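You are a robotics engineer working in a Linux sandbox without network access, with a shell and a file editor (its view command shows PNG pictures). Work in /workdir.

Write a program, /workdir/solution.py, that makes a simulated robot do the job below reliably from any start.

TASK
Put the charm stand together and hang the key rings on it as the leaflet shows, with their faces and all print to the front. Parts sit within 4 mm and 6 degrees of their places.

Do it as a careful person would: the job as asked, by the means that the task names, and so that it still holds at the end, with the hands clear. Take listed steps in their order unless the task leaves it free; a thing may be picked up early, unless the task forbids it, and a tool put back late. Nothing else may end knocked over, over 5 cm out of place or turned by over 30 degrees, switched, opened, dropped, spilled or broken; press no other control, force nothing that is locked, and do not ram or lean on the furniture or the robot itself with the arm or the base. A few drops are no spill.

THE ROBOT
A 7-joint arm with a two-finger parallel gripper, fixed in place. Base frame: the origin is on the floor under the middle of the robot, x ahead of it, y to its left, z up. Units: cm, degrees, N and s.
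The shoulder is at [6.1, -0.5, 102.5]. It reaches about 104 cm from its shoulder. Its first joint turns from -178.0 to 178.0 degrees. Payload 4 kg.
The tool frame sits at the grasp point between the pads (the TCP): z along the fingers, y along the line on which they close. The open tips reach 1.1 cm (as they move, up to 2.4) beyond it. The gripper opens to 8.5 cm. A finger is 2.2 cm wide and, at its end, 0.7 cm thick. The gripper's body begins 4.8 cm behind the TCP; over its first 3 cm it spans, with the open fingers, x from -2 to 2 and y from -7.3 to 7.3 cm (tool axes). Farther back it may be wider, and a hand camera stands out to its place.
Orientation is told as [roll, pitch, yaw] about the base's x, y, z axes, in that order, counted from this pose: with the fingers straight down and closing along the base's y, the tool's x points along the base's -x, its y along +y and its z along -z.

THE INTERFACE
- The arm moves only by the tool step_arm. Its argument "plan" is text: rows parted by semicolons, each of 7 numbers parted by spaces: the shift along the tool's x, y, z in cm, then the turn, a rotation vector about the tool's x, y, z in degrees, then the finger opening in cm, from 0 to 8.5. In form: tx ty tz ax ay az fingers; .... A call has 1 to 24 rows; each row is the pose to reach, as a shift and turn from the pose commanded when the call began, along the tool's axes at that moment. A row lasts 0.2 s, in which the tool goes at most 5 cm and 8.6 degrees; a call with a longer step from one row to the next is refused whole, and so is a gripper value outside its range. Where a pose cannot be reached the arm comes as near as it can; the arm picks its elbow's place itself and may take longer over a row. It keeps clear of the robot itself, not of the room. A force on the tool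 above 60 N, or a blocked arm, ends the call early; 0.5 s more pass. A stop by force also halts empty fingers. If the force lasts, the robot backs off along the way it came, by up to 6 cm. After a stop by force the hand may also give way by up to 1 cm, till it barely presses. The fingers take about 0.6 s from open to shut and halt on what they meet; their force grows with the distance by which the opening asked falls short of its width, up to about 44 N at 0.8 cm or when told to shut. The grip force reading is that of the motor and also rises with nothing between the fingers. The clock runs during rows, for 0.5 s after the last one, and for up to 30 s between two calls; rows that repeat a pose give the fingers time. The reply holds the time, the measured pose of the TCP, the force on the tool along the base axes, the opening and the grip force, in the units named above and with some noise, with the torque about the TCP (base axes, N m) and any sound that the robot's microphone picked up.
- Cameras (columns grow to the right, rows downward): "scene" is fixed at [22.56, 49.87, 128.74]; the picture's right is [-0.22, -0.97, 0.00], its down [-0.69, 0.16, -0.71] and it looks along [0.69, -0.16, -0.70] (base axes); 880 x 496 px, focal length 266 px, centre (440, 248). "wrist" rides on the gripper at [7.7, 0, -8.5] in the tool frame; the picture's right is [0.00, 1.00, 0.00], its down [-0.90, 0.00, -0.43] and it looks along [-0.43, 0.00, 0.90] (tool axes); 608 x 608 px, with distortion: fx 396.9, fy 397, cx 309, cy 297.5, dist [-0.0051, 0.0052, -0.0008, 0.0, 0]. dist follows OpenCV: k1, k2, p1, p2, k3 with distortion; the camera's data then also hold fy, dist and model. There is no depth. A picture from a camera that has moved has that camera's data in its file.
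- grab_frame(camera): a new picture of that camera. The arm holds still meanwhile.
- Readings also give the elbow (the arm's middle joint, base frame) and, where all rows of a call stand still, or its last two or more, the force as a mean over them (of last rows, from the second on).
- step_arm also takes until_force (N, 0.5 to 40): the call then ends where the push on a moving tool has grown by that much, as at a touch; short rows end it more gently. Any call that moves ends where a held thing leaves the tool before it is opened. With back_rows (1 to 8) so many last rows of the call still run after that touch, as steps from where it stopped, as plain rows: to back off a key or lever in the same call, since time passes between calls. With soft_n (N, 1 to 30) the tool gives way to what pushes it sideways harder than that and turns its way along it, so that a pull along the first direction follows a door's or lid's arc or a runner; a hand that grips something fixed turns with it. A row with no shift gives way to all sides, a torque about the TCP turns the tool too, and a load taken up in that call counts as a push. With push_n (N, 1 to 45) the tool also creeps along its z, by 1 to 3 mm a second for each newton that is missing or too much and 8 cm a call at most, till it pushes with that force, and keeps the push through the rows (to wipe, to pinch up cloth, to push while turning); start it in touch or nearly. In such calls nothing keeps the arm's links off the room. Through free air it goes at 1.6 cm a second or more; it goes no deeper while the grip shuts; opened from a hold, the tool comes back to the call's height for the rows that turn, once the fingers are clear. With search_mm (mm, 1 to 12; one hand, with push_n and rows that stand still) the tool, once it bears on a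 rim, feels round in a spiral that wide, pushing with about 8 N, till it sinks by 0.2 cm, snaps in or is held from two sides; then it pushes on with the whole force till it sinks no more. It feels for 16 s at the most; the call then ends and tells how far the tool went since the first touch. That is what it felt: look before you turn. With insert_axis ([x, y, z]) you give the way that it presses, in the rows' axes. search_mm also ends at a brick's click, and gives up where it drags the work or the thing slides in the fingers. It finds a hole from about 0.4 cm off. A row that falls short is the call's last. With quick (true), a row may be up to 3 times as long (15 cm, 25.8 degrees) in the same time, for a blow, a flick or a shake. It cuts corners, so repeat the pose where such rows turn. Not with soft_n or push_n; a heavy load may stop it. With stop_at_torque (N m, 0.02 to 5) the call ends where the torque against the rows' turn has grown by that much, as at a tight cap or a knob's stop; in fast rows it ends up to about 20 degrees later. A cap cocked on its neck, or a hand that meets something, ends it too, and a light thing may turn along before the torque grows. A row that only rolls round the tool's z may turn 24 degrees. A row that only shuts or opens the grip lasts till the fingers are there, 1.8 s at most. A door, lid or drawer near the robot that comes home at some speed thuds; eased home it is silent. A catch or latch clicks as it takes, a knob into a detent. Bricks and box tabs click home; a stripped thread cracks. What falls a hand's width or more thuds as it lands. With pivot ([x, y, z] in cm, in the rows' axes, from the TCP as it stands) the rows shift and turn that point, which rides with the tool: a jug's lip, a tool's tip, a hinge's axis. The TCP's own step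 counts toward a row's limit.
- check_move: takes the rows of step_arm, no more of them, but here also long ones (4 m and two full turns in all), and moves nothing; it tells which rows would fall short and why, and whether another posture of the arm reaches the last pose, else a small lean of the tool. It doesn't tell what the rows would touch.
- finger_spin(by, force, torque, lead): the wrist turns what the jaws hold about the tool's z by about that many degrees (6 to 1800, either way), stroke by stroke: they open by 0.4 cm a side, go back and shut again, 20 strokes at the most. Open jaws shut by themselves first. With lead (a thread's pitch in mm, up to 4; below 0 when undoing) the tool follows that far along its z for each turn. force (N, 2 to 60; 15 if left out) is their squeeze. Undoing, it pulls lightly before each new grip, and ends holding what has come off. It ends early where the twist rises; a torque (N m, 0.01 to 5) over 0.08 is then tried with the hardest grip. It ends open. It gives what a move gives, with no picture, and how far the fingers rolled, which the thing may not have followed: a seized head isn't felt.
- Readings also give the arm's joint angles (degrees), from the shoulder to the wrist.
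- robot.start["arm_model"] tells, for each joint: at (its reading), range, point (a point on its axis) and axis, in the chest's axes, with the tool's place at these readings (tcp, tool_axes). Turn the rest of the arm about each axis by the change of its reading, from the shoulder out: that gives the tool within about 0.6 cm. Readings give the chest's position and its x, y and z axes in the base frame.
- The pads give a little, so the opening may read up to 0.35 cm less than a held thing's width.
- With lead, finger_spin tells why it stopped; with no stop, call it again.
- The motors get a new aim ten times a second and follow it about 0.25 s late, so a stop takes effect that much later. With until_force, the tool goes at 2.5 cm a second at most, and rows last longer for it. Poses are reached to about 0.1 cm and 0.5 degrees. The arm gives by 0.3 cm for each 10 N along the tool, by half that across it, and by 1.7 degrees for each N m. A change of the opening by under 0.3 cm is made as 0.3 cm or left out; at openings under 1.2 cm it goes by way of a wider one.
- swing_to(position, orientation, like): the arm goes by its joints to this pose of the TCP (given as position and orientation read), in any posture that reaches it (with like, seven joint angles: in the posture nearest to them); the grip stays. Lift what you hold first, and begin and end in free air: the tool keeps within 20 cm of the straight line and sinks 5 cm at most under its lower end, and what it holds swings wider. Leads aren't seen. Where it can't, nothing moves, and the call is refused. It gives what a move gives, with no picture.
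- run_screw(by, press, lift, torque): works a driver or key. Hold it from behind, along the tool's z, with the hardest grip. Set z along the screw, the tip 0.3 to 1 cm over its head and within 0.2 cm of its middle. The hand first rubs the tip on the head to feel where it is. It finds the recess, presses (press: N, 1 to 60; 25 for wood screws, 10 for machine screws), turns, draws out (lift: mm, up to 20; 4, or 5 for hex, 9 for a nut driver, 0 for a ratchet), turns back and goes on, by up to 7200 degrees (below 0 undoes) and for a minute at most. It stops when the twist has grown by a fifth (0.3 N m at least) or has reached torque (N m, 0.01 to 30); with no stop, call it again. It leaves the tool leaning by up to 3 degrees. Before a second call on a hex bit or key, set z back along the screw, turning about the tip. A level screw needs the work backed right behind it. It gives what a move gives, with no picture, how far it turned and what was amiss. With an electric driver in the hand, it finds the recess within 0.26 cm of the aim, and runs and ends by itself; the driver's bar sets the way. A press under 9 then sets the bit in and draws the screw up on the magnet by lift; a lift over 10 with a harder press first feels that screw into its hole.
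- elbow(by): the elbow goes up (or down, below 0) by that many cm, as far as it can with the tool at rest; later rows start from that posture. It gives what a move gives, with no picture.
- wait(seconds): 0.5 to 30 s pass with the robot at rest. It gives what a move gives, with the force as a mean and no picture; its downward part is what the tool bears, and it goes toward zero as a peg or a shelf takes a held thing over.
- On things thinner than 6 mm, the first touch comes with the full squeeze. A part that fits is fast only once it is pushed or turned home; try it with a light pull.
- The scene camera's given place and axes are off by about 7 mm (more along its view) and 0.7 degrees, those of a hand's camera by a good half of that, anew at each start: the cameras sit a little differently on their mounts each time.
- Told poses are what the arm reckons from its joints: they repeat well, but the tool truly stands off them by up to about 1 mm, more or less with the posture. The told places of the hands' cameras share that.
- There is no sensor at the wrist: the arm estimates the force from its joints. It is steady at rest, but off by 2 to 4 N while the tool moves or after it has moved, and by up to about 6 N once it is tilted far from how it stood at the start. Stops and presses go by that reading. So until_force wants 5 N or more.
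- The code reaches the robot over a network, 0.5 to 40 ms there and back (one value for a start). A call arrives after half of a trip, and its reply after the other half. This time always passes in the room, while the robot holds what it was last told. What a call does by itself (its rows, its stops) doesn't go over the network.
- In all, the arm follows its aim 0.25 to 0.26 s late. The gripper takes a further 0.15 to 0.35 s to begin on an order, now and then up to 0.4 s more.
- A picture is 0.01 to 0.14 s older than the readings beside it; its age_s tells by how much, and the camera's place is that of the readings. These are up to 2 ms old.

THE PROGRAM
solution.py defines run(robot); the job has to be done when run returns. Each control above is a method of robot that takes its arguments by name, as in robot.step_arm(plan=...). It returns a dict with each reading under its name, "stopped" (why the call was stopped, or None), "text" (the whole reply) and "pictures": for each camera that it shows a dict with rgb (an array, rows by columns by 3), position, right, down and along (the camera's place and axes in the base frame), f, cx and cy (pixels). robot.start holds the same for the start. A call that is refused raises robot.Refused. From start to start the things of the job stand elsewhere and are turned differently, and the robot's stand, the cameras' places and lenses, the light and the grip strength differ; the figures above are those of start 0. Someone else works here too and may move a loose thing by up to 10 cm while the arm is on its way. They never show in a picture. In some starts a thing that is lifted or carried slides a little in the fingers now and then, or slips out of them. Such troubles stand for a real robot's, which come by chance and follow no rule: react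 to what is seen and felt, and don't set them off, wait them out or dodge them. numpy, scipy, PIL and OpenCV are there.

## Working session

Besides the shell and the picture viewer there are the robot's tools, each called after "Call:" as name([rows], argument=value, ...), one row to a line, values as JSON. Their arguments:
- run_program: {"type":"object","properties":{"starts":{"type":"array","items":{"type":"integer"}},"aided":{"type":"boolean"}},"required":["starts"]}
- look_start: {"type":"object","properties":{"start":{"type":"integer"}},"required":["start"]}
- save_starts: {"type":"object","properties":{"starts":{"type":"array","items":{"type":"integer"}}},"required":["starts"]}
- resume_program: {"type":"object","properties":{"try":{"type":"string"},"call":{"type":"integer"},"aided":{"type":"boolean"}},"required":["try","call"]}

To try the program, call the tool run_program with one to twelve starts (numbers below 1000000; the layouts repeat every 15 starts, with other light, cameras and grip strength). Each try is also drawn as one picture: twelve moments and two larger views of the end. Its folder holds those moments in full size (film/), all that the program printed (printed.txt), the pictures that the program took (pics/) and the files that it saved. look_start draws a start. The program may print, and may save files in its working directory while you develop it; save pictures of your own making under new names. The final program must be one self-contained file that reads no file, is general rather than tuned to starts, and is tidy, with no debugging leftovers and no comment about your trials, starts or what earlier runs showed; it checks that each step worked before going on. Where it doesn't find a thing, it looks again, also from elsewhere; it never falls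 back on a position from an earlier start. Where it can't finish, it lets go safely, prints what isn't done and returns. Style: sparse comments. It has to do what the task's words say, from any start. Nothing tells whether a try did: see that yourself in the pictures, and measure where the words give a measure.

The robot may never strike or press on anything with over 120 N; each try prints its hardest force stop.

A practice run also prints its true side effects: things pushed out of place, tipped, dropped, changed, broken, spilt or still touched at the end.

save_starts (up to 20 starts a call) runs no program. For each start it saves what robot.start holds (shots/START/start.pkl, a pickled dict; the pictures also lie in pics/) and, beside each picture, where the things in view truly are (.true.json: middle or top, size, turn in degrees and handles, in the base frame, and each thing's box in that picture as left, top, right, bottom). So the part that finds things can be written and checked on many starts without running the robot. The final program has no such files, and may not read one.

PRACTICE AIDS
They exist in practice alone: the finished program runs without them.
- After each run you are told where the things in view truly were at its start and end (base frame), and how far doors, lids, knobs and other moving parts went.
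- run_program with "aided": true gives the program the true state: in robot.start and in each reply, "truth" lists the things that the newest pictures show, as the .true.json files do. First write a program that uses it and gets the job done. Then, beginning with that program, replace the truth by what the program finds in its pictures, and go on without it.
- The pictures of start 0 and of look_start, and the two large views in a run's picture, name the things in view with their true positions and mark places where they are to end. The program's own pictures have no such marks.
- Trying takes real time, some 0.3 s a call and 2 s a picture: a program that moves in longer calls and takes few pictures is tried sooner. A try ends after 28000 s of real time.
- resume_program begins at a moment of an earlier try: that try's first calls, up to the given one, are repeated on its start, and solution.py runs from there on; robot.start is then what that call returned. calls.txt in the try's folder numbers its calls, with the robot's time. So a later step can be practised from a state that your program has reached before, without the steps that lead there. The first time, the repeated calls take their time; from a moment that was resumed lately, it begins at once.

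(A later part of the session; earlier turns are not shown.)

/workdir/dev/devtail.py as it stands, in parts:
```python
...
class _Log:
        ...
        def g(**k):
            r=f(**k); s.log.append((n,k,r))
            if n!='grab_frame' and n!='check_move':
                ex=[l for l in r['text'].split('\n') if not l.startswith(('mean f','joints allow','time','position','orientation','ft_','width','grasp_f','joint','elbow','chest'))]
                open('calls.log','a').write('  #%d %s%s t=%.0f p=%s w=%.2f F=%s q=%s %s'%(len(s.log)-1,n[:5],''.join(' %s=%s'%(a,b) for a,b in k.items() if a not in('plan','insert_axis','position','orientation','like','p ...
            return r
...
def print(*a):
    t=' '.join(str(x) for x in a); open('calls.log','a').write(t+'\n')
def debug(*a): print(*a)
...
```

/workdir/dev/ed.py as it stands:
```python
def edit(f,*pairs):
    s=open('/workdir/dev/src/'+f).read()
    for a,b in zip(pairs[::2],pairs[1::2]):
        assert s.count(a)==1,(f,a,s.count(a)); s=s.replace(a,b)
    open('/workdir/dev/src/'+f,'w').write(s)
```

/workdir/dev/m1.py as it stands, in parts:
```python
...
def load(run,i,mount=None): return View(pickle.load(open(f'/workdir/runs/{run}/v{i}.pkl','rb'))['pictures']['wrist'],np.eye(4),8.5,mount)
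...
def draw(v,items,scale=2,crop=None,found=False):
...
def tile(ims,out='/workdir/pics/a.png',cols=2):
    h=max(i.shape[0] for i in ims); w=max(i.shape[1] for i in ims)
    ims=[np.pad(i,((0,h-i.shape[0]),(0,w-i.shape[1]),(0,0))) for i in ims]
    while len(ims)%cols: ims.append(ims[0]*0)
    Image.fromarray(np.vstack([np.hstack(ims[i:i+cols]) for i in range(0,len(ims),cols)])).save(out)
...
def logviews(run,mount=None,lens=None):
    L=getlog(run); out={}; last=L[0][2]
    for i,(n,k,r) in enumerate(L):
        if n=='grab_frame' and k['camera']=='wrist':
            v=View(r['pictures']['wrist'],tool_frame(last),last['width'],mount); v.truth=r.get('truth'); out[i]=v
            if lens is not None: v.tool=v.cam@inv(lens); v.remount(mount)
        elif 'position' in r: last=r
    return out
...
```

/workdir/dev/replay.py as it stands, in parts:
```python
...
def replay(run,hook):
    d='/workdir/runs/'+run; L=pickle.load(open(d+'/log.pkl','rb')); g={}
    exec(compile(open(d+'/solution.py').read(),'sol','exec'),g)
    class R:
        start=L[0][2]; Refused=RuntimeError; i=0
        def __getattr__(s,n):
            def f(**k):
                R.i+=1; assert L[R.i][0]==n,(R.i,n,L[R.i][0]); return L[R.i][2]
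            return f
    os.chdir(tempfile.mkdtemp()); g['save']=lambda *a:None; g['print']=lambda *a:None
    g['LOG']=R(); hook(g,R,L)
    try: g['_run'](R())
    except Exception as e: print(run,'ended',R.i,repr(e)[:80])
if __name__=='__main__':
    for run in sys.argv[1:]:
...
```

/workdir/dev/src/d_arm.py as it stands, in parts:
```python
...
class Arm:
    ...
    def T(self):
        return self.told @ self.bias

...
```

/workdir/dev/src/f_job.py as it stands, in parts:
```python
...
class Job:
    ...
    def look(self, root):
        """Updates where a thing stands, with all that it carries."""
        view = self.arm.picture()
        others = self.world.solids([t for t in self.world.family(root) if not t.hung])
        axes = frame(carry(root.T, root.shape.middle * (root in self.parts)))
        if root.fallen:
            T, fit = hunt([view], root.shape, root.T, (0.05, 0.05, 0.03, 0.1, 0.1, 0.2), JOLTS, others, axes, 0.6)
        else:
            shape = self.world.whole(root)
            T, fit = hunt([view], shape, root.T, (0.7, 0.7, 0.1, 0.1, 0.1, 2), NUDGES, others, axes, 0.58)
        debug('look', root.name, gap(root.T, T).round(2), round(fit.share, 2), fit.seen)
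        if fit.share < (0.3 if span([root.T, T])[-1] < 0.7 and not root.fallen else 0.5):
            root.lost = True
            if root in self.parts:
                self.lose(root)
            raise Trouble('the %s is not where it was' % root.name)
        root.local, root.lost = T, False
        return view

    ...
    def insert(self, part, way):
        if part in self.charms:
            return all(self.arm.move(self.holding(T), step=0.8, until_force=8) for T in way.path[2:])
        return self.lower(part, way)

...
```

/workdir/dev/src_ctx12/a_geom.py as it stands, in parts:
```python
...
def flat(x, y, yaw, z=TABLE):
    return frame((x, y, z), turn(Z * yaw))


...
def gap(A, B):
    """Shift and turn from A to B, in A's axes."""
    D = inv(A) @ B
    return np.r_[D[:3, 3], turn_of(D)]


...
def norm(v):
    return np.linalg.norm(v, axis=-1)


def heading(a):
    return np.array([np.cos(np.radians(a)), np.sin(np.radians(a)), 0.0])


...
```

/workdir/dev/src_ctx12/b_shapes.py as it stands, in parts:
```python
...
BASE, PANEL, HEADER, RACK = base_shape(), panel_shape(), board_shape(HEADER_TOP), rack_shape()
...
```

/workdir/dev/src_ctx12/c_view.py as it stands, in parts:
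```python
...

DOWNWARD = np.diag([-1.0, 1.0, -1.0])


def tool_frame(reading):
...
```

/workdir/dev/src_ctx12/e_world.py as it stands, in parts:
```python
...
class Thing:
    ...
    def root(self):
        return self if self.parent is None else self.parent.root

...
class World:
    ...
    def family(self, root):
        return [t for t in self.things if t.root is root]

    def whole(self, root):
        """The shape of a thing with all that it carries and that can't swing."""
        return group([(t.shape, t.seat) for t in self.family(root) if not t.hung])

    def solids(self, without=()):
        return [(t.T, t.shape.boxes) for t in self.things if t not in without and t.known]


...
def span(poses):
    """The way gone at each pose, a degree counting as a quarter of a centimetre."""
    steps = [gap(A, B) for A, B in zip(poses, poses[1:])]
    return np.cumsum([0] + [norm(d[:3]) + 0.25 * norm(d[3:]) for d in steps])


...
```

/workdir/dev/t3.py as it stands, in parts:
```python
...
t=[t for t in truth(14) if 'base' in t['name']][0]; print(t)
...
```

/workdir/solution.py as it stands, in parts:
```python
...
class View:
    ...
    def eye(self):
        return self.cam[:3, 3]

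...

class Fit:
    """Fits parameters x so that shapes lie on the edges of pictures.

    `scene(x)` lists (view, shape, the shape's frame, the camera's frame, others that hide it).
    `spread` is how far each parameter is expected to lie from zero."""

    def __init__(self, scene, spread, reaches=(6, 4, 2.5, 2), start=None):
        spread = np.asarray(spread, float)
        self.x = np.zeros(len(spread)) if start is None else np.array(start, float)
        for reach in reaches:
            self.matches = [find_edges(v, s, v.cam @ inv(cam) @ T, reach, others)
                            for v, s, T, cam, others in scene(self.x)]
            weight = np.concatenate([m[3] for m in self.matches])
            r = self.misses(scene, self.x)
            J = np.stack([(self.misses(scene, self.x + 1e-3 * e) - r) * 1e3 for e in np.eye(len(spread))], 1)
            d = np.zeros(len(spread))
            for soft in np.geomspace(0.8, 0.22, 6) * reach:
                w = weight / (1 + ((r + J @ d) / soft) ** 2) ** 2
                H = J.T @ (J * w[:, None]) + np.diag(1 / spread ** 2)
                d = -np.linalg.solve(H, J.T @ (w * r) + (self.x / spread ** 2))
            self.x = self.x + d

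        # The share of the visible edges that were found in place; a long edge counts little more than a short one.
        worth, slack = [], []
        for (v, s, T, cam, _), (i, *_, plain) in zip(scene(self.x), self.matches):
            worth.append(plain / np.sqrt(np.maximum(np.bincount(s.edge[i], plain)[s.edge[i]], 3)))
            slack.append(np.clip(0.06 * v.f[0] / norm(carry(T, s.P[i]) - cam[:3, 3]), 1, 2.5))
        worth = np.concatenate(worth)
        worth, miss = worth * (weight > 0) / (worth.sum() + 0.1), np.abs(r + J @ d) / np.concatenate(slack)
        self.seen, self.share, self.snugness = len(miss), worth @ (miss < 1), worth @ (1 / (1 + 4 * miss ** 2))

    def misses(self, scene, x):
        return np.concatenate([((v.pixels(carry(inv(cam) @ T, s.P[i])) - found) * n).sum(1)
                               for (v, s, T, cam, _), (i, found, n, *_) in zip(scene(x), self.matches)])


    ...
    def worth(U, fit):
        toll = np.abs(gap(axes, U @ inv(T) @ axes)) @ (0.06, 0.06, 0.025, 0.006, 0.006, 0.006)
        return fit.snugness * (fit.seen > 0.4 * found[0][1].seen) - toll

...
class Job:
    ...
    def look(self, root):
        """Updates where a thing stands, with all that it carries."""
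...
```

```bash
cd /workdir && sed -n 268,360p dev/src/f_job.py; cat dev/devtail.py; sed -n 1,40p runs/045_start303/calls.log | cut -c1-170
```

```text
            for way in sorted(options, key=lambda way: way.cost):
                if best[0] < way.merit(1.5):
                    room = way.room_to_take(part.shape, part.T, solids) - 2 * self.has_failed(part, way)
                    if best[0] < way.merit(room):
                        room = min(room, way.room_to_set(self.base.T, solids))
                        best = max(best, (way.merit(room), part, way), key=lambda option: option[0])
        return best

    @staticmethod
    def has_failed(part, way):
        return sum(np.allclose(way.take, take) for take in part.missed) > (part.parent is not None)

    def best_rest(self, part, site):
        """The merit, a way to lay a part down better on that site, and how it will lie there."""
        solids, shape = self.world.solids([part]), part.shape
        takes = [(way, way.room_to_take(shape, part.T, solids)) for way in holds(shape)
                 if not self.has_failed(part, way)]
        best = -np.inf, None, None
        for choice in rests(shape):
            if best[0] > SCANT or any(span([site.T @ lying, part.T])[-1] < 8 for _, lying in choice):
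                break
            for (loose, lying), (hold, room) in itertools.product(choice, takes):
                if hold.merit(room) > max(best[0], BRUSH):
                    way = hold.along(straight_down(loose))
                    merit = way.merit(min(room, way.room_to_set(site.T, solids), way.room_to_open(site.T, solids)))
                    best = max(best, (merit, way, lying), key=lambda option: option[0])
        return best

    def prospect(self, base):
        """How well all the steps could be done if the base stood there."""
        saved = [(t, t.parent, t.local) for t in self.world.things]
        self.base.local, merits = base, []
        for parts, place in self.steps():
            value, part, _ = self.best_way(self.standing(parts), place)
            part.parent, part.local = self.base, place
            merits.append(value)
        for thing, parent, local in saved:
            thing.parent, thing.local = parent, local
        return np.minimum(merits, 0.6).sum()

    # ---- moving

    def bulk(self, load, grasp=None):
        """The hand and its load as spheres."""
        balls = hand_balls(max(self.arm.width, self.arm.grip))
        if load is not None:
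            P = carry(load.local if grasp is None else inv(grasp), load.shape.outline)
            balls = np.r_[balls, np.c_[P, 0 * P[:, 0]]]
        return balls

    def route(self, start, goal, load=None, grasp=None):
        return route(self.world.solids([load]), self.bulk(load, grasp), start, goal)

    def ease(self, q, waypoints):
        """1 if the arm can follow the waypoints from that posture well off its limits and the things; less if not."""
        chain = self.arm.chain
        poses = path_poses(waypoints, 3)
        angles, joints = (a[len(poses) > 3:] for a in chain.follow(q, poses))
        limits = np.minimum(angles - chain.range[:, 0], chain.range[:, 1] - angles)[:, [0, 1, 2, 4, 5, 6]].min()
        forearm = np.array([joints[:, 3] * t + joints[:, 5] * (1 - t) for t in np.linspace(0, 1, 8)])
        room = distances(self.world.solids(), forearm, 5.5).min()
        return min(1, limits / 15, room / 3, (joints[:, 3, 2].min() - 95) / 12)

    def perch(self):
        return lookout(bearing(self.arm.T[:3, 3]), 54, 126 + 8 * (self.load is not None), 36)

    def rise(self):
        """Takes the hand up above everything, by the way that is easiest on the joints."""
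        arm = self.arm
        for _ in range(3):
            perch = self.perch()
            if arm.T[2, 3] < perch[2, 3] - 2:
                untwisted = frame(perch[:3, 3], turn_between(arm.T[:3, 2], perch[:3, 2]) @ arm.T[:3, :3])
                goals = [raised(between(arm.T, perch, t), perch[2, 3] - 1) for t in (0.7, 0.4, 0.1)] + [untwisted]
                routes = [[arm.T, *self.route(arm.T, T, self.load)] for T in [perch, *goals] if reach_margin(T) > 0]
                best = max(routes, key=lambda r: min(0.5, self.ease(arm.q, r)) + 9 * arm.reaches(path_poses(r, 3)))
                arm.move(*best[1:], rest=3)
            if arm.T[2, 3] > perch[2, 3] - 8:
                return
            self.sidestep()
        raise Trouble('the arm was stopped on its way up')

    def sidestep(self):
        """Moves the hand outwards, for when the arm has come too near the robot's own stand."""
        arm, solids = self.arm, self.world.solids([self.load])
        for angle in (0, -45, 45, -90, 90):
            goal = frame(12 * heading(bearing(arm.T[:3, 3]) + angle) + 5 * Z) @ arm.T
            room = clearance(solids, self.bulk(self.load), path_poses([arm.T, goal], 2))
            if room.min() >= min(room[0], 2) and arm.reaches(path_poses([arm.T, goal], 2)):
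                arm.move(goal, step=2)
                return

    def limber(self, waypoints, enough=1.0):

# DEV ONLY
import pickle as _pk, time as _tm
class _Log:
    def __init__(s, r):
        if 'arm_model' not in r.start: r.start.update(_pk.loads(_b64.b64decode(STATE))['start'])
        s._r=r; s.start=r.start; s.Refused=r.Refused; s.log=[('start',{},r.start)]
    def __getattr__(s, n):
        f=getattr(s._r,n)
        def g(**k):
            r=f(**k); s.log.append((n,k,r))
            if n!='grab_frame' and n!='check_move':
                ex=[l for l in r['text'].split('\n') if not l.startswith(('mean f','joints allow','time','position','orientation','ft_','width','grasp_f','joint','elbow','chest'))]
                open('calls.log','a').write('  #%d %s%s t=%.0f p=%s w=%.2f F=%s q=%s %s'%(len(s.log)-1,n[:5],''.join(' %s=%s'%(a,b) for a,b in k.items() if a not in('plan','insert_axis','position','orientation','like','pivot')),r['time'],r['position'],r['width'],[round(x) for x in r['ft_force']],[int(a) for a in r['joint angles']] if n=='swing_to' or k.get('plan','').count(';')>9 else '',' | '.join(ex))+'\n')
            return r
        return g
_run=run
def run(robot):
    global LOG
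    LOG=_Log(robot)
    try: _run(LOG)
    finally: _pk.dump(LOG.log,open('log.pkl','wb'))
def print(*a):
    t=' '.join(str(x) for x in a); open('calls.log','a').write(t+'\n')
def debug(*a): print(*a)
np.set_printoptions(suppress=True,linewidth=200,legacy='1.25')
import base64 as _b64
def save(job,name):
    th=job.world.things; ix=lambda t: None if t is None else (th.index(t) if t in th else 'arm')
    a=job.arm
    st=dict(things=[(t.name,t.local,ix(t.parent),t.colour) for t in th],places=[t.place for t in th],arm=(a.mount,a.lens,a.bias,a.grip),load=ix(job.load),extra=getattr(job,'extra',None),start={k:v for k,v in LOG.start.items() if k in('arm_model',)})
    _pk.dump(st,open(name+'.pkl','wb')); print('SAVED',name,'at call',len(LOG.log)-1)
def restore(job,st=None):
    st=st or _pk.loads(_b64.b64decode(STATE)); th=job.world.things; a=job.arm
    while len(th)<len(st['things']): job.world.add('pot',POT)
    ob=lambda i: None if i is None else (a if i=='arm' else th[i])
    for t,(n,l,p,c) in zip(th,st['things']): t.name,t.local,t.parent,t.colour=n,l,ob(p),c
    PL=[p for _,p in CHARM_PLACES]+PANEL_PLACES+BOARD_PLACES+list(DISH_PLACES.values())+[TAG_PLACE]
    for t,p in zip(th,st.get('places',[t.local if t.parent is job.base else None for t in th])): t.place=None if p is None else min(PL,key=lambda q:np.abs(q-p).sum())
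    for c in job.charms: c.shape=BEAR if c.colour in('yellow','blue') else CAT
    a.mount,a.lens,a.bias,a.grip=st['arm']; job.load=ob(st['load']); job.extra=st['extra']
  #1 step_ t=2 p=[45.97, 1.78, 116.02] w=8.51 F=[2, -2, 1] q= 
  #2 swing t=10 p=[58.66, 2.35, 114.66] w=8.51 F=[3, -2, 0] q=[-3, 5, -6, 93, 1, 45, 0] 
  #4 step_ t=14 p=[29.26, 33.2, 112.61] w=8.51 F=[2, -1, 1] q=[17, -12, -28, 111, -14, 45, 15] 
  #7 step_ t=16 p=[34.21, 16.29, 111.06] w=8.51 F=[3, -1, 0] q= 
  #10 step_ t=19 p=[57.93, 29.95, 114.56] w=8.51 F=[1, -2, 2] q=[12, 12, -21, 89, 9, 37, -7] 
  #13 step_ t=22 p=[67.38, 8.58, 114.55] w=8.51 F=[2, -3, 1] q=[-1, 14, -12, 85, 5, 37, -4] 
  #16 step_ t=25 p=[48.96, -0.0, 110.74] w=8.51 F=[2, -2, 2] q= 
found base (array([56.7 , 32.24, 73.94]), 161.9)
found panel holder (array([78.93, 14.66, 74.  ]), -43.6)
found rail holder (array([30.55, 47.77, 73.98]), 41.4)
found tag holder (array([68.16,  2.92, 73.89]), -17.3)
found key ring holder (array([44.92, 12.81, 73.94]), -55.3)
found pink dish (array([58.58, -5.23, 73.98]), -0.0)
found green dish (array([76.08, -4.39, 74.04]), 0.0)
found leaflet (array([89.57, 28.92, 74.63]), -29.5)
found pot (array([85.17, -8.74, 74.11]), 0.0)
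found pot (array([ 78.82, -15.11,  74.08]), 0.0)
hues [ 56.  57. 150. 150.  71. 242.  71. 239.] ['orange', 'orange', 'green', 'green', 'yellow', 'blue', 'yellow', 'blue']
slide [6.85 6.8  6.75 6.7  6.65 6.6 ] [26, 26]
  #21 step_ t=58 p=[67.74, 25.59, 83.2] w=2.52 F=[0, -1, 0] q=[9, 57, -23, 57, 13, 60, 44] 
look base [ 0.01  0.02  0.04  0.02  0.03 -0.06] 1.0 215
  #23 step_ t=60 p=[67.98, 25.56, 79.6] w=2.52 F=[1, -3, 3] q= 
look base [-0.01 -0.   -0.01  0.01  0.02 -0.01] 1.0 145
  #25 step_ t=61 p=[67.96, 25.58, 79.32] w=2.52 F=[2, -2, 2] q= 
  #26 step_ until_force=10 t=63 p=[68.03, 25.55, 78.37] w=2.52 F=[2, 0, 3] q= 
  #27 step_ t=65 p=[67.9, 25.61, 78.39] w=1.85 F=[0, -1, 4] q= 
  #29 step_ t=70 p=[57.06, 21.74, 78.37] w=1.85 F=[5, -5, 4] q=[25, 44, 2, 94, 1, 31, -16] 
  #30 step_ t=73 p=[49.22, 27.76, 78.35] w=1.85 F=[0, -5, 3] q=[49, 43, 18, 98, -6, 34, -53] 
  #31 step_ t=75 p=[49.15, 27.68, 78.34] w=2.15 F=[-1, -4, 4] q= 
  #32 step_ t=77 p=[49.17, 27.75, 83.29] w=2.18 F=[-1, -1, 0] q= 
look base [-0.02 -0.08 -0.1   0.06 -0.    0.02] 1.0 215
slide [6.85 6.8  6.75 6.7  6.65 6.6 ] [28]
ease -0.3 [1. 1. 1. 1. 1.]
  #40 step_ t=98 p=[50.38, 28.57, 114.65] w=2.52 F=[1, -3, 0] q=[41, 4, 10, 94, -1, 45, 0] 
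  #41 swing t=100 p=[50.41, 28.48, 114.65] w=2.52 F=[1, -1, 0] q=[33, 4, 1, 94, 0, 45, 0] 
  #44 step_ t=104 p=[49.81, 27.48, 83.83] w=2.52 F=[-2, -1, 2] q=[15, 46, -20, 81, 6, 59, 120] 
  #45 step_ t=105 p=[49.75, 27.42, 83.13] w=2.52 F=[0, 0, 0] q= 
look base [-0.08  0.08  0.02 -0.01  0.02  0.28] 0.89 155
  #47 step_ t=107 p=[49.79, 27.33, 79.62] w=2.52 F=[1, -2, 0] q= 
look base [ 0.02 -0.02  0.04  0.01  0.01  0.  ] 0.84 119
```

```bash
cd /workdir && grep -n "def hunt" -A32 dev/src/c2_find.py; grep -n "def settle" -A12 dev/src/*.py; grep -n "NUDGES =" dev/src/*.py; cat > dev/t110.py <<'E'
import sys; sys.path.insert(0,'/workdir/dev')
from replay import replay
import pickle, numpy as np
out=[]
def hook(g,R,L):
    f=g['Job'].look
    def w(s,root):
        T0=root.T.copy()
        others=s.world.solids([t for t in s.world.family(root) if not t.hung])
        shape=s.world.whole(root)
        try: v=f(s,root)
        finally:
            if root is s.base and R.i<120: out.append((R.i,T0,root.T.copy(),L[R.i][2].get('truth'),s.arm.mount,s.arm.lens,others))
        if R.i>120: raise SystemExit
        return v
    g['Job'].look=w
try: replay('045_start303',hook)
except SystemExit: pass
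for i,T0,T,tr,*_ in out:
    b=[t for t in tr if 'base' in t['name']]
    print(i,T0[:3,3].round(2),T[:3,3].round(2),[(t['centre'],t.get('yaw_deg',t.get('turn'))) for t in b])
pickle.dump(out,open('/workdir/dev/data/303.pkl','wb'))
E
python3 dev/t110.py
```

```text
25:def hunt(views, shape, T, spread, steps, others=(), axes=None, enough=1.0):
26-    """Like `settle`, but also from the most promising of the steps along and about the axes."""
27-    axes = frame(T[:3, 3]) if axes is None else axes
28-    found = [settle(views, shape, T, spread, (6, 4, 2.5, 2.5), others, axes)]
29-    if found[0][1].share >= enough:
30-        return found[0]
31-    moves = np.tile(np.eye(4), (len(steps), 1, 1))
32-    moves[:, :3, :3], moves[:, :3, 3] = Rotation.from_rotvec(steps[:, 3:], degrees=True).as_matrix(), steps[:, :3]
33-    moves = axes @ moves @ inv(axes)
34-    score = np.concatenate([sum(sweep(v, shape, T, part, others) for v in views)
35-                            for part in np.array_split(moves, len(moves) * len(shape.P) // 400000 + 1)])
36-    for _ in range(min(10, len(steps))):
37-        k = score.argmax()
38-        score[norm((steps - steps[k]) / (0.25, 0.25, 0.25, 2, 2, 2)) < 1] = 0
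39-        found.append(settle(views, shape, moves[k] @ T, spread, (6, 4, 2.5, 2.5), others, moves[k] @ axes))
40-
41-    def worth(U, fit):
42-        toll = np.abs(gap(axes, U @ inv(T) @ axes)) @ (0.06, 0.06, 0.025, 0.006, 0.006, 0.006)
43-        return fit.snugness * (fit.seen > 0.4 * found[0][1].seen) - toll
44-
45-    return max(found, key=lambda f: worth(*f))
46-
47-
48-def tinted(view, colour):
49-    """How strongly each pixel has that colour, from 0 to 1."""
50-    h, s, v = cv2.split(cv2.cvtColor(view.smooth / 255, cv2.COLOR_RGB2HSV))
51-    lo, hi = HUES[colour]
52-    return ((h - lo) % 360 <= hi - lo) * (v > 0.08) * np.clip((s - 0.1) / 0.3, 0, 1)
53-
54-
55-class Plan:
56-    """Level maps of what pictures show, as seen from above."""
57-
dev/src/c2_find.py:7:def settle(views, shape, T, spread=(1, 1, 0.1, 0.01, 0.01, 4), reaches=(9, 6, 4, 2.5, 2.5), others=(), axes=None):
dev/src/c2_find.py-8-    """The frame near T in which the shape fits the pictures best, and that fit.
dev/src/c2_find.py-9-
dev/src/c2_find.py-10-    `spread` counts along and about `axes`, by default the room's at T's origin."""
dev/src/c2_find.py-11-    axes = frame(T[:3, 3]) if axes is None else axes
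dev/src/c2_find.py-12-    within = inv(axes) @ T
dev/src/c2_find.py-13-    fit = Fit(lambda x: [(v, shape, axes @ nudge(x) @ within, v.cam, others) for v in views], spread, reaches)
dev/src/c2_find.py-14-    return nudge(gap(np.eye(4), axes @ nudge(fit.x) @ within)), fit
dev/src/c2_find.py-15-
dev/src/c2_find.py-16-
dev/src/c2_find.py-17-def steps_grid(**spans):
dev/src/c2_find.py-18-    """All steps with these shifts (x, y, z) and turns (a, b, c)."""
dev/src/c2_find.py-19-    return np.array(list(itertools.product(*[spans.get(name, [0.0]) for name in 'xyzabc'])))
dev/src/c2_find.py:22:NUDGES = steps_grid(x=np.arange(-1.5, 1.6, 0.25), y=np.arange(-1.5, 1.6, 0.25), c=np.arange(-4, 4.1))
045_start303 ended 128 AssertionError((128, 'grab_frame', 'step_arm'))
22 [56.7  32.24 73.94] [56.68 32.23 73.97] [([56.7, 32.2, 75.2], None)]
24 [56.68 32.23 73.97] [56.69 32.23 73.97] [([56.7, 32.2, 75.2], None)]
33 [56.67 38.34 74.06] [56.73 38.29 73.97] [([56.7, 38.3, 75.2], None)]
46 [56.73 38.29 73.97] [56.63 38.25 73.99] [([56.7, 38.3, 75.2], None)]
48 [56.63 38.25 73.99] [56.66 38.26 74.02] [([56.7, 38.3, 75.2], None)]
57 [55.66 32.58 74.09] [55.79 32.48 73.93] [([55.9, 32.5, 75.2], None)]
68 [55.79 32.48 73.93] [54.19 32.02 73.93] [([60.9, 29.2, 75.2], None)]
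70 [54.19 32.02 73.93] [54.2  32.04 73.93] [([60.9, 29.2, 75.2], None)]
84 [54.2  32.04 73.93] [54.2  32.05 73.93] [([60.9, 29.2, 75.2], None)]
98 [54.2  32.05 73.93] [54.2  32.04 73.93] [([60.9, 29.2, 75.2], None)]
112 [54.2  32.04 73.93] [52.88 32.54 74.  ] [([60.9, 29.2, 75.2], None)]
114 [52.88 32.54 74.  ] [52.87 32.52 74.  ] [([60.9, 29.2, 75.2], None)]
```

```bash
cd /workdir && cat > dev/t111.py <<'E'
from m1 import *
out=pickle.load(open('/workdir/dev/data/303.pkl','rb'))
mount,lens=out[0][4:6]
V=logviews('045_start303',mount,lens)
ims=[]
for i,T0,T,tr,_,_,others in out:
    if i in (68,70):
        Tt=flat(60.86,29.32,-22.3); Tt[2,3]=73.95
        ims+= [draw(V[i],[(BASE,T,others)],1), draw(V[i],[(BASE,Tt,others)],1)]
tile(ims)
E
cd dev && python3 t111.py
```

```text
(no output)
```

View /workdir/pics/a.png

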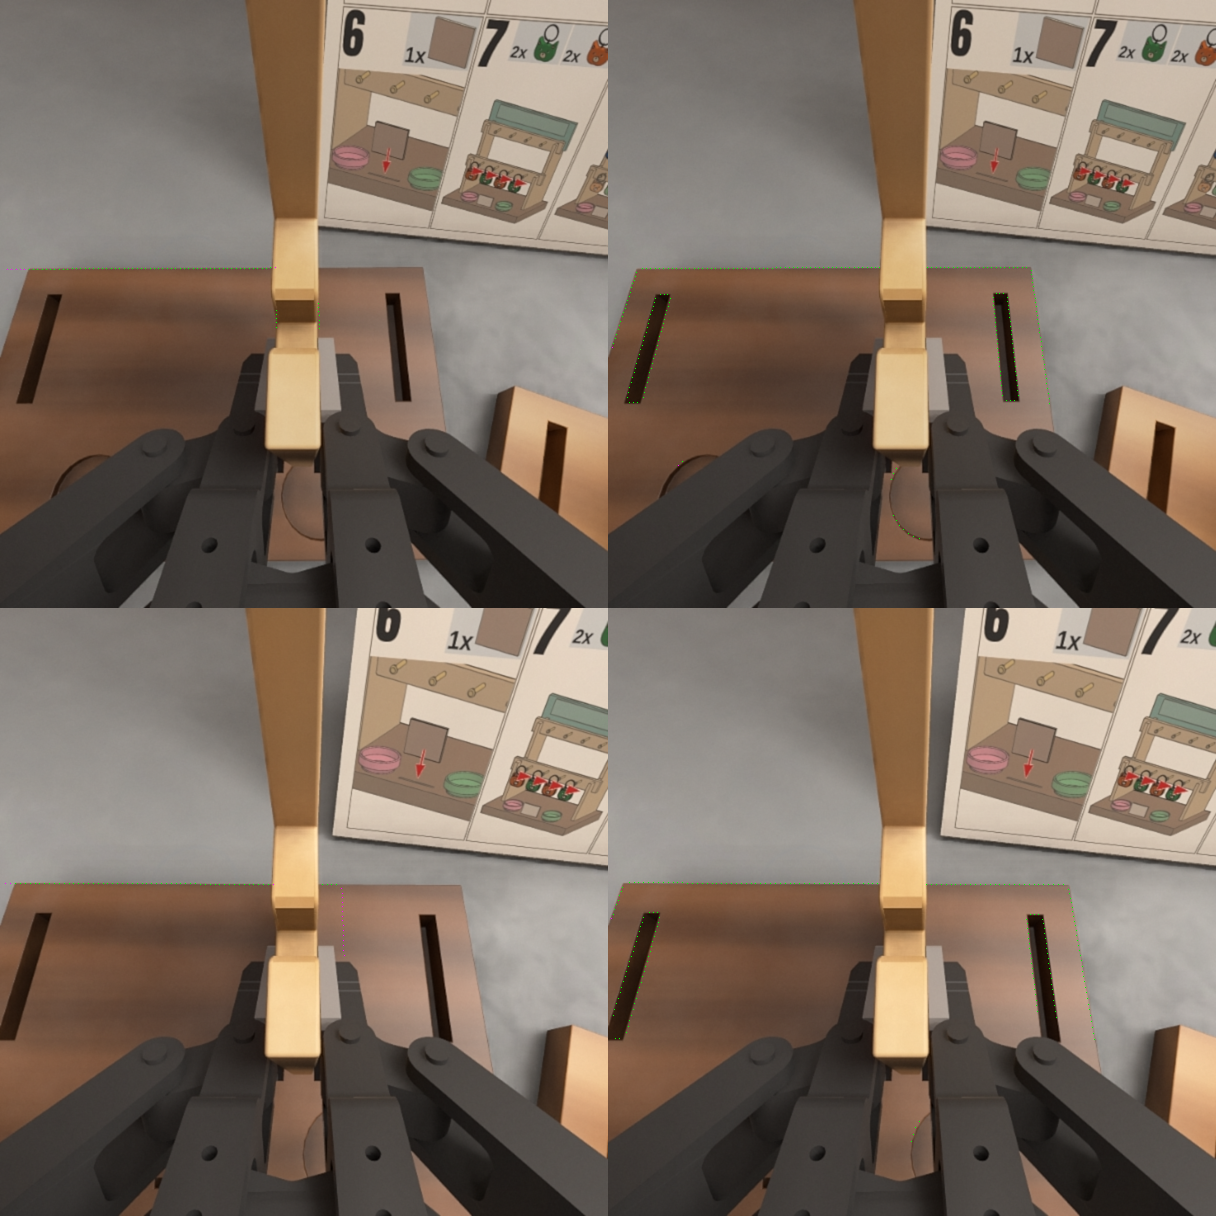

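```bash
cd /workdir && cp -r dev/src dev/src_ctx13
cat dev/ed.py; sed -n 1,30p dev/src/a_geom.py; cat > dev/t112.py <<'E'
import sys; sys.path.insert(0,'/workdir/dev')
from replay import replay
import pickle, numpy as np, scipy.linalg as sl
from multiprocessing import Pool
def one(run):
    out=[]
    def hook(g,R,L):
        src=open('/workdir/runs/'+run+'/solution.py').read()
        a=src.index('class Fit:'); b=src.index('    def misses(')
        e=src.index('\n\n\n',b)
        c=src[a:e].replace("        worth = np.concatenate(worth)\n","        worth = np.concatenate(worth)\n        self.w0,self.J=worth.copy(),J\n").replace("        self.seen, self.share","        self.ok=(weight>0)&(miss<1)\n        self.seen, self.share")
        exec(c,g)
        h=g['hunt']; last={}
        def hw(*a,**k):
            r=h(*a,**k); last['r']=r; return r
        g['hunt']=hw
        f=g['Job'].look
        def w(s,root):
            T0=root.T.copy()
            try: return f(s,root)
            finally:
                T,fit=last['r']
                J=fit.J[:,:2]; B=J.T@(J*fit.w0[:,None]); A=J.T@(J*(fit.w0*fit.ok)[:,None])
                ev=sl.eigvalsh(A,B+1e-6*np.eye(2))[0]
                n=J/(np.linalg.norm(J,axis=1,keepdims=True)+1e-6); B2=n.T@(n*fit.w0[:,None]); A2=n.T@(n*(fit.w0*fit.ok)[:,None])
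                out.append((run,R.i,root.name,s.load.name if s.load else '',round(float(np.linalg.norm(T[:3,3]-T0[:3,3])),2),round(fit.share,2),round(ev,2),round(sl.eigvalsh(A2,B2+1e-6*np.eye(2))[0],2),round(np.linalg.eigvalsh(A2)[0],2),round(np.linalg.eigvalsh(B2)[0],2)))
        g['Job'].look=w
    replay(run,hook); return out
if __name__=='__main__':
    runs=['045_start%d'%i for i in range(300,312)]
    with Pool(6) as p: o=sum(p.map(one,runs),[])
    pickle.dump(o,open('/workdir/dev/data/looks045.pkl','wb'))
    print(len(o))
    for r in sorted(o,key=lambda r:r[7])[:45]: print(*r)
E
nproc; time OMP_NUM_THREADS=1 OPENBLAS_NUM_THREADS=1 python3 dev/t112.py
```

```text
def edit(f,*pairs):
    s=open('/workdir/dev/src/'+f).read()
    for a,b in zip(pairs[::2],pairs[1::2]):
        assert s.count(a)==1,(f,a,s.count(a)); s=s.replace(a,b)
    open('/workdir/dev/src/'+f,'w').write(s)
"""Builds the charm stand of the leaflet and hangs the key rings on it. Units: cm, degrees, N."""
import contextlib
import copy
import itertools

import cv2
import numpy as np
from scipy import fft, ndimage, sparse
from scipy.sparse.csgraph import dijkstra
from scipy.spatial import ConvexHull, KDTree
from scipy.spatial.transform import Rotation

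X, Y, Z = np.eye(3)
TABLE = 74.0


class Trouble(Exception):
    """A step that can't be done."""


# ---------------------------------------------------------------- frames

def turn(vector):
    return cv2.Rodrigues(np.radians(np.asarray(vector, float)))[0]


def turn_of(R):
    return Rotation.from_matrix(R[:3, :3]).as_rotvec(degrees=True)


2
Still running in the background as job /tmp/bash_jobs.1000/d0d410439777 (pid 13897).
```

```bash
cd /workdir; J=/tmp/bash_jobs.1000/d0d410439777; cat $J/rc 2>/dev/null; tail -n +36 $J/stdout | tail -60; cat $J/stderr | tail; ps aux | grep t112 | head -10; free -g
```

```text
0
2
1093
045_start303 70 base side panel 0.02 0.64 0.0 0.0 0.0 3.87
045_start303 84 base side panel 0.01 0.64 0.0 0.0 0.0 3.74
045_start303 98 base side panel 0.01 0.65 0.0 0.0 0.0 3.74
045_start303 114 base side panel 0.02 0.59 0.0 0.0 0.0 3.74
045_start303 127 base side panel 0.03 0.59 0.0 0.0 0.0 3.87
045_start303 142 base side panel 0.01 0.59 0.0 0.0 0.0 3.87
045_start307 24 base  0.22 0.22 0.11 0.12 0.93 7.97
045_start310 73 base  1.14 0.32 0.2 0.16 1.96 11.96
045_start303 216 base side panel 1.34 0.41 0.39 0.39 2.41 5.55
045_start306 263 base orange key ring 0.06 0.66 0.44 0.43 13.72 31.0
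045_start309 177 base price tag 0.09 0.63 0.52 0.43 15.2 35.16
045_start303 185 base side panel 1.24 0.57 0.46 0.47 2.2 4.69
045_start303 204 base side panel 1.39 0.5 0.48 0.48 3.02 5.55
045_start303 170 base side panel 1.25 0.63 0.5 0.51 2.92 5.7
045_start309 331 base yellow key ring 0.2 0.67 0.47 0.51 15.93 31.17
045_start311 220 base  0.08 0.61 0.54 0.51 37.09 72.16
045_start308 238 base green key ring 0.04 0.7 0.59 0.52 24.65 46.86
045_start306 206 base price tag 0.06 0.66 0.54 0.55 22.72 40.53
045_start306 429 base  0.05 0.62 0.52 0.55 43.4 65.09
045_start310 261 base  0.1 0.69 0.56 0.55 39.71 71.5
045_start300 133 base pink dish 0.02 0.83 0.57 0.56 8.13 14.45
045_start301 45 base side panel 0.1 0.82 0.62 0.56 5.03 8.94
045_start303 412 base price tag 0.1 0.74 0.6 0.56 20.86 37.06
045_start303 415 base  0.09 0.65 0.6 0.56 41.8 73.22
045_start306 423 base  0.05 0.61 0.54 0.56 43.22 63.42
045_start302 345 key ring holder  0.1 0.85 0.58 0.57 11.24 19.63
045_start303 433 base  0.08 0.62 0.55 0.57 42.27 65.5
045_start306 214 base  0.07 0.65 0.58 0.57 40.36 69.86
045_start307 390 key ring holder  0.03 0.82 0.58 0.57 13.12 22.95
045_start310 424 base blue key ring 0.04 0.64 0.54 0.57 59.82 77.66
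045_start310 426 base blue key ring 0.04 0.66 0.57 0.57 37.07 44.54
045_start311 295 base  0.13 0.67 0.6 0.57 27.38 46.66
045_start311 301 base  0.01 0.67 0.6 0.57 27.83 47.91
045_start311 371 base yellow key ring 0.08 0.64 0.52 0.57 23.29 40.57
045_start301 53 base side panel 0.16 0.78 0.57 0.58 4.36 7.41
045_start303 202 base side panel 1.31 0.6 0.55 0.58 4.02 6.5
045_start303 444 base green key ring 0.04 0.63 0.63 0.58 32.63 51.97
045_start305 201 base price tag 0.04 0.72 0.68 0.58 20.84 35.75
045_start306 261 base orange key ring 0.03 0.68 0.51 0.58 28.98 48.36
045_start306 438 base  0.04 0.66 0.55 0.58 41.07 55.97
045_start310 255 base price tag 0.05 0.66 0.59 0.58 25.22 43.14
045_start311 171 base pink dish 0.03 0.84 0.6 0.58 8.29 14.05
045_start311 238 base  0.03 0.74 0.65 0.58 34.47 58.82
045_start311 269 base orange key ring 0.06 0.7 0.6 0.58 19.25 32.95
045_start306 163 base pink dish 0.02 0.78 0.55 0.59 9.16 14.99

real	11m4.100s
user	21m35.770s
sys	0m11.328s
agent    13947  0.0  0.0   4320  2680 ?        S    01:56   0:00 grep t112
               total        used        free      shared  buff/cache   available
Mem:               3           0           3           0           0           3
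Swap:              0           0           0
```

```bash
cd /workdir && python3 - <<'E'
import pickle
o=pickle.load(open('dev/data/looks045.pkl','rb'))
for r in sorted(o,key=lambda r:r[-1])[:14]: print(*r)
E
for f in runs/0[2-4]*/calls.log; do awk -v f=$f '/^STEP/{n++} /^found base/{ if(n>0) print f,n,$0}' $f; done | cut -c1-140 | tail -30; sed -n 55,171p dev/src/c2_find.py
```

```text
045_start306 83 base side panel 0.03 0.99 1.0 1.0 3.32 3.32
045_start300 53 base side panel 0.05 0.94 0.84 0.83 2.89 3.46
045_start301 47 base side panel 0.05 0.99 1.0 1.0 3.46 3.46
045_start302 68 base side panel 0.02 0.99 1.0 1.0 3.46 3.46
045_start303 287 base side panel 0.01 0.99 1.0 1.0 3.46 3.46
045_start306 61 base side panel 0.01 0.99 1.0 1.0 3.46 3.46
045_start309 52 base side panel 0.02 0.99 1.0 1.0 3.46 3.46
045_start311 90 base side panel 0.03 0.99 1.0 1.0 3.46 3.46
045_start307 95 base side panel 0.03 0.99 1.0 1.0 3.61 3.61
045_start309 31 base side panel 0.02 0.99 1.0 1.0 3.61 3.61
045_start310 123 base side panel 0.05 0.99 1.0 1.0 3.61 3.61
045_start302 47 base side panel 0.04 0.99 1.0 1.0 3.74 3.74
045_start303 84 base side panel 0.01 0.64 0.0 0.0 0.0 3.74
045_start303 98 base side panel 0.01 0.65 0.0 0.0 0.0 3.74
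runs/027_start138/calls.log 12 found base (array([56.82, 32.5 , 73.98]), -19.5)
runs/033_start144/calls.log 7 found base (array([56.27, 39.06, 74.02]), -3.1)
runs/033_start144/calls.log 7 found base (array([56.26, 39.05, 74.03]), -3.1)
runs/033_start144/calls.log 7 found base (array([56.27, 39.05, 74.02]), -3.1)
runs/033_start152/calls.log 7 found base (array([61.01, 34.39, 74.08]), -23.2)
runs/033_start152/calls.log 7 found base (array([61.01, 34.41, 74.05]), -23.2)
runs/033_start152/calls.log 7 found base (array([61.  , 34.4 , 74.08]), -23.2)
runs/033_start152/calls.log 7 found base (array([61.01, 34.38, 74.09]), -23.2)
runs/033_start152/calls.log 7 found base (array([61.  , 34.4 , 74.07]), -23.2)
runs/033_start153/calls.log 7 found base (array([58.  , 32.46, 74.04]), -24.5)
runs/033_start153/calls.log 7 found base (array([58.01, 32.47, 74.02]), -24.5)
runs/033_start153/calls.log 7 found base (array([58.  , 32.45, 74.07]), -24.5)
runs/033_start153/calls.log 7 found base (array([58.  , 32.46, 74.07]), -24.5)
runs/033_start153/calls.log 7 found base (array([58.  , 32.48, 74.01]), -24.5)
runs/035_start162/calls.log 2 found base (array([61.8 , 47.15, 73.93]), -26.6)
runs/045_start303/calls.log 1 found base (array([60.86, 29.32, 73.94]), -22.3)
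class Plan:
    """Level maps of what pictures show, as seen from above."""

    def __init__(self, views, middle=(56, 18), radius=64, cell=0.3):
        self.views, self.cell = views, cell
        self.size = cv2.getOptimalDFTSize(int(2 * radius / cell))
        self.corner = np.array(middle[:2]) - cell * self.size / 2
        self.grid = self.corner + cell * np.moveaxis(np.mgrid[:self.size, :self.size], 0, -1)
        self.spectra = {}

    def mean(self, z, layer):
        """The mean over the pictures of `layer(view, pixels)` at that height."""
        total, count = 0, 0
        for v in self.views:
            uv = v.project(np.dstack([self.grid, np.full(self.grid.shape[:2], z)]))
            seen = cv2.erode(v.open_at(uv).astype(np.uint8), np.ones((3, 3)))
            total, count = total + layer(v, uv) * seen, count + seen
        return total / np.maximum(count, 1)

    @staticmethod
    def grain(view, uv):
        """Edges as complex numbers: twice their normal's angle, with a length from 0 to 1."""
        c = np.log(view.sample(uv) + 12)
        c = 2.5 * c - 1.5 * c.mean(2, keepdims=True)
        g = (cv2.Scharr(c, -1, 0, 1) + 1j * cv2.Scharr(c, -1, 1, 0)) / 32
        return (g * g).mean(2) / ((np.abs(g) ** 2).mean(2) + 0.06 ** 2)

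    def spectrum(self, z):
        if z not in self.spectra:
            self.spectra[z] = fft.fft2(self.mean(z, self.grain).astype(np.complex64))
        return self.spectra[z]

    def peaks(self, score, count, apart=2.0):
        score, out = score.copy(), []
        for _ in range(count):
            i = np.unravel_index(score.argmax(), score.shape)
            out.append((score[i], self.grid[i]))
            cv2.circle(score, (int(i[1]), int(i[0])), int(apart / self.cell), -9, -1)
        return out

    def guesses(self, shape, rest, yaws, count, where=1.0):
        """Likely frames of a shape that stands as in `rest`, but shifted and turned, by its upper edges."""
        P, T = carry(rest, shape.P), shape.T @ rest[:3, :3].T
        top = (np.abs(T[:, 2]) < 0.1) & ~blocked(rest[:3, 3] + 1e4 * Z, P + 0.1 * Z, rest, shape.boxes, 0.02)
        P, T = P[top], T[top]
        spot = (P[:, 0] - rest[0, 3] + 1j * (P[:, 1] - rest[1, 3])) / self.cell
        sense = -(T[:, 0] + 1j * T[:, 1]) ** 2
        weight = 1 - 0.5 * (sense * sense.mean().conj()).real
        levels = np.round(P[:, 2] / 0.3) * 0.3
        found = []
        for yaw in yaws:
            spin, total = np.exp(1j * np.radians(yaw)), 0
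            for z in np.unique(levels):
                at, kernel = spot[levels == z] * spin, np.zeros((self.size, self.size), np.complex64)
                np.add.at(kernel, (np.rint(at.real).astype(int), np.rint(at.imag).astype(int)),
                          (weight * sense)[levels == z] * spin ** 2)
                total = total + self.spectrum(z) * fft.fft2(kernel).conj()
            score = fft.ifft2(total).real / weight.sum() * where
            found += [(s, frame((*xy, rest[2, 3]), turn(Z * yaw) @ rest[:3, :3])) for s, xy in self.peaks(score, 3)]
        kept, least = [], max(0.02, 0.4 * max(s for s, _ in found))
        for s, T in sorted(found, key=lambda f: -f[0]):
            if s > least and len(kept) < count:
                if all(norm(gap(T, U)[:3]) > 2 or norm(gap(T, U)[3:]) > 12 for U in kept):
                    kept.append(T)
        return kept


def best_fit(views, shape, guesses, least, others=()):
    """The frame that fits best among those near the guesses, or None."""
    fits = [settle(views, shape, T, reaches=(6, 4, 2.5), others=others) for T in guesses]
    fits = [(fit.share, T) for T, fit in fits if fit.seen > 0.2 * len(shape.P) and fit.share > least]
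    return settle(views, shape, max(fits, key=lambda f: f[0])[1], others=others)[0] if fits else None


def both_ways(frames):
    return [T @ frame(R=turn(Z * a)) for T in frames for a in (0, 180)]


def lens_shift(views, pads, lens):
    """The shift of the camera from `lens` (its frame on the tool) that puts the pads on their edges."""
    light = [cv2.GaussianBlur(np.log(v.smooth.mean(2) + 20), (0, 0), 1.5) for v in views]
    slope = np.mean([np.clip(np.stack(np.gradient(m)[::-1], -1), -0.08, 0.08) for m in light], 0)
    span = np.arange(-1.4, 1.41, 0.07)
    shifts = np.stack(np.meshgrid(span, span, 1.3 * span[::2]), -1).reshape(-1, 1, 3)
    view, Q = views[0], carry(inv(lens), pads.P)
    along = view.pixels(carry(inv(lens), pads.P + 0.05 * pads.T)) - view.pixels(Q)
    n = along[:, ::-1] * (-1, 1) / norm(along)[:, None]
    n *= -np.sign(((view.pixels(carry(inv(lens), pads.P + 0.05 * pads.D)) - view.pixels(Q)) * n).sum(1))[:, None]
    weight = n / np.bincount(pads.edge)[pads.edge, None]
    score = [(view.sample(view.pixels(Q - part), slope) * weight).sum((1, 2)) for part in np.array_split(shifts, 20)]
    return shifts[np.concatenate(score).argmax(), 0]


def calibrate(views):
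    """Finds how the camera truly sits from the base and the open finger pads.

    Gives the camera's frame within its told one and, unless the base isn't seen, within the true tool frame."""
    pads = pad_shape(views[0].width)
    lens = LENS @ nudge(np.mean([gap(LENS, inv(v.tool) @ v.told) for v in views], 0))

    def scene(base, x):
        T = base @ nudge([x[9], x[10], x[11], 0, 0, x[12]])
        return [item for v in views for item in ((v, pads, v.told @ inv(lens) @ frame(x[6:9]), v.told @ nudge(x), ()),
                                                 (v, BASE, T, v.told @ nudge(x), ()))]

    start = np.r_[lens_shift(views, pads, lens), np.zeros(10)]
    for v in views:
        v.remount(nudge(start))
    spread = [0.6] * 3 + [0.5] * 3 + [0.02] * 3 + [1, 1, 0.1, 2]
    fits = [Fit(lambda x: scene(T, x), spread, (10, 8, 6, 4, 2.5, 2), start)
            for T in both_ways(Plan(views).guesses(BASE, flat(0, 0, 0), range(0, 180, 2), 2))]
    fit = max(fits, key=lambda f: f.share)
    if fit.share < 0.65:
        return np.eye(4), None
    for v in views:
        v.remount(nudge(fit.x))
    return nudge(fit.x), frame(-fit.x[6:9]) @ lens @ nudge(fit.x)
```

```bash
cd /workdir/dev && python3 - <<'E'
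from ed import edit
edit('c_view.py',
"""        worth = np.concatenate(worth)
        worth, miss = worth * (weight > 0) / (worth.sum() + 0.1), np.abs(r + J @ d) / np.concatenate(slack)
        self.seen, self.share, self.snugness = len(miss), worth @ (miss < 1), worth @ (1 / (1 + 4 * miss ** 2))
""",
"""        worth, miss = np.concatenate(worth), np.where(weight > 0, np.abs(r + J @ d) / np.concatenate(slack), np.inf)
        worth = worth / (worth.sum() + 0.1)
        self.seen, self.share, self.snugness = len(miss), worth @ (miss < 1), worth @ (1 / (1 + 4 * miss ** 2))

        # The same share for the direction in which the edges hold the shape worst.
        facing = (np.concatenate([m[2] for m in self.matches]) @ COMPASS) ** 2
        self.weakest = np.min((worth * (miss < 1)) @ facing / (worth @ facing + 0.002))
""",
"""DOWNWARD = np.diag([-1.0, 1.0, -1.0])
""",
"""DOWNWARD = np.diag([-1.0, 1.0, -1.0])
COMPASS = np.array([heading(angle)[:2] for angle in range(0, 180, 10)]).T
""")
edit('f_job.py',
"""        debug('look', root.name, gap(root.T, T).round(2), round(fit.share, 2), fit.seen)
        if fit.share < (0.3 if span([root.T, T])[-1] < 0.7 and not root.fallen else 0.5):
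""",
"""        debug('look', root.name, gap(root.T, T).round(2), round(fit.share, 2), round(fit.weakest, 2), fit.seen)
        share = fit.weakest if root in self.sites else fit.share
        if share < (0.28 if span([root.T, T])[-1] < 0.7 and not root.fallen else 0.5):
""")
E
cat > t112.py <<'E'
import sys; sys.path.insert(0,'/workdir/dev')
from replay import replay
import pickle, numpy as np
from multiprocessing import Pool
def one(run):
    out=[]
    def hook(g,R,L):
        src=open('/workdir/dev/src/c_view.py').read()
        exec(src[src.index('COMPASS ='):].split('\n')[0],g); exec(src[src.index('class Fit:'):],g)
        h=g['hunt']; last={}
        def hw(*a,**k):
            r=h(*a,**k); last['r']=r; return r
        g['hunt']=hw
        f=g['Job'].look
        def w(s,root):
            T0=root.T.copy()
            try: return f(s,root)
            finally:
                T,fit=last['r']
                out.append((run,R.i,root.name,s.load.name if s.load else '',round(float(np.linalg.norm(T[:3,3]-T0[:3,3])),2),round(fit.share,2),round(fit.weakest,2)))
        g['Job'].look=w
    replay(run,hook); return out
if __name__=='__main__':
    runs=['045_start%d'%i for i in (303,306,309,300)]
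    with Pool(2) as p: o=sum(p.map(one,runs,1),[])
    print(len(o))
    for r in sorted(o,key=lambda r:r[-1])[:24]: print(*r)
E
cd ..; time OMP_NUM_THREADS=1 OPENBLAS_NUM_THREADS=1 python3 dev/t112.py
```

```text
372
045_start303 70 base side panel 0.02 0.64 0.0
045_start303 84 base side panel 0.01 0.64 0.0
045_start303 98 base side panel 0.01 0.65 0.0
045_start303 114 base side panel 0.02 0.59 0.0
045_start303 127 base side panel 0.03 0.59 0.0
045_start303 142 base side panel 0.01 0.59 0.0
045_start303 216 base side panel 1.34 0.41 0.39
045_start306 263 base orange key ring 0.06 0.66 0.44
045_start309 177 base price tag 0.09 0.63 0.44
045_start303 185 base side panel 1.24 0.57 0.47
045_start303 204 base side panel 1.39 0.5 0.48
045_start303 170 base side panel 1.25 0.63 0.51
045_start309 331 base yellow key ring 0.2 0.67 0.51
045_start306 206 base price tag 0.06 0.66 0.53
045_start306 429 base  0.05 0.62 0.55
045_start303 433 base  0.08 0.62 0.56
045_start306 423 base  0.05 0.61 0.56
045_start300 133 base pink dish 0.02 0.83 0.56
045_start303 412 base price tag 0.1 0.74 0.57
045_start303 415 base  0.09 0.65 0.58
045_start303 444 base green key ring 0.04 0.63 0.58
045_start306 214 base  0.07 0.65 0.58
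045_start306 438 base  0.04 0.66 0.58
045_start303 529 base  0.04 0.65 0.59
real	3m27.039s
user	6m28.776s
sys	0m2.174s
```

```bash
cd /workdir && python3 dev/build.py final && awk 'length>120' solution.py; grep -n 'debug\|truth\|pickle\|open(' solution.py; python3 -m pyflakes solution.py 2>&1 | head; wc solution.py; cat dev/build.py; cat dev/score.py | head -50
```

```text
1364:    def room_to_open(self, site, solids):
1908:                    merit = way.merit(min(room, way.room_to_set(site.T, solids), way.room_to_open(site.T, solids)))
python3.13: No module named pyflakes
  2283  14140 108737 solution.py
import sys,glob,base64
args=sys.argv[1:]
src=''.join(open(f).read() for f in sorted(glob.glob('/workdir/dev/src/*.py'),key=lambda f:f.split('/')[-1].replace('2_','z').replace('3_','zz')))
if args and args[0]!='final':
    if args[0]!='-': src+='\n'+open(args[0]).read()
    src+='\nSTATE=%r\n'%(base64.b64encode(open(args[1],'rb').read()) if len(args)>1 else None)
    src+=open('/workdir/dev/devtail.py').read()
else:
    import re; src=re.sub(r'(?m)^ *debug\(.*\n','',src)
open('/workdir/solution.py','w').write(src)
compile(src,'s','exec')
# true end offsets in the base's frame (aided runs): python3 dev/score.py 021 [-v]
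exec(open('/workdir/dev/m1.py').read())
PL=[('panel',P@shift(z=10.95)) for P in PANEL_PLACES]+[('rail',P@shift(0,-1.35,1.6)) for P in BOARD_PLACES[:2]]+[('header',BOARD_PLACES[2]@shift(z=3.9))]
PL+=[(c+' clay',P@shift(z=1.1)) for c,P in DISH_PLACES.items()]+[('price tag',TAG_PLACE@shift(z=2.1))]+[(c+(' cat' if i<4 else ' bear'),P@shift(z=2.93)) for i,(c,P) in enumerate(CHARM_PLACES)]
def offsets(truth):
    b=[t for t in truth if 'base' in t['name']][0]; out=[]
    yaw=b['yaw']; ps=[t['centre'] for t in truth if 'panel' in t['name']]
    if len(ps)==2:
        d=np.subtract(*ps); y2=np.degrees(np.arctan2(d[1],d[0])); y2=yaw+(y2-yaw+90)%180-90
        if abs(y2-yaw)<1: yaw=(yaw+y2)/2
    B=flat(*b['centre'][:2],yaw)
    for n,P in PL:
        c=[t for t in truth if n in t['name']]
        if not c: out.append((n,None)); continue
        t=min(c,key=lambda t:norm(carry(inv(B),t['centre'])-P[:3,3]))
        out.append((n,np.r_[carry(inv(B),t['centre'])-P[:3,3],0 if 'clay' in n else wrap(t['yaw']-yaw),t['tilt']]))
    return out
if __name__=='__main__':
  for d in sorted(glob.glob(f'/workdir/runs/{sys.argv[1]}*'),key=lambda s:int(s.split('start')[1])):
    if not glob.glob(d+'/log.pkl'): print(d,'no log'); continue
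    L=pickle.load(open(d+'/log.pkl','rb')); print(d.split('/')[-1],end=' ')
    sc=[i for i,(n,k,r) in enumerate(L) if n=='grab_frame' and k['camera']=='scene']
    for i in (sc if '-a' in sys.argv else sc[-1:]):
        print('  ',i,'; '.join('%s %s'%(n,'?' if e is None else ' '.join('%.2g'%v for v in e.round(2))) for k,(n,e) in enumerate(offsets(L[i][2]['truth'])) if (e is None or ('-v' in sys.argv and k>7) or norm(e[:3])>.3 or abs(e[3:]).max()>3.5) and (e is None or norm(e[:3])<4 or i==sc[-1] and not (n=='yellow bear' and abs(abs(e[0])-10)<.5))))
```

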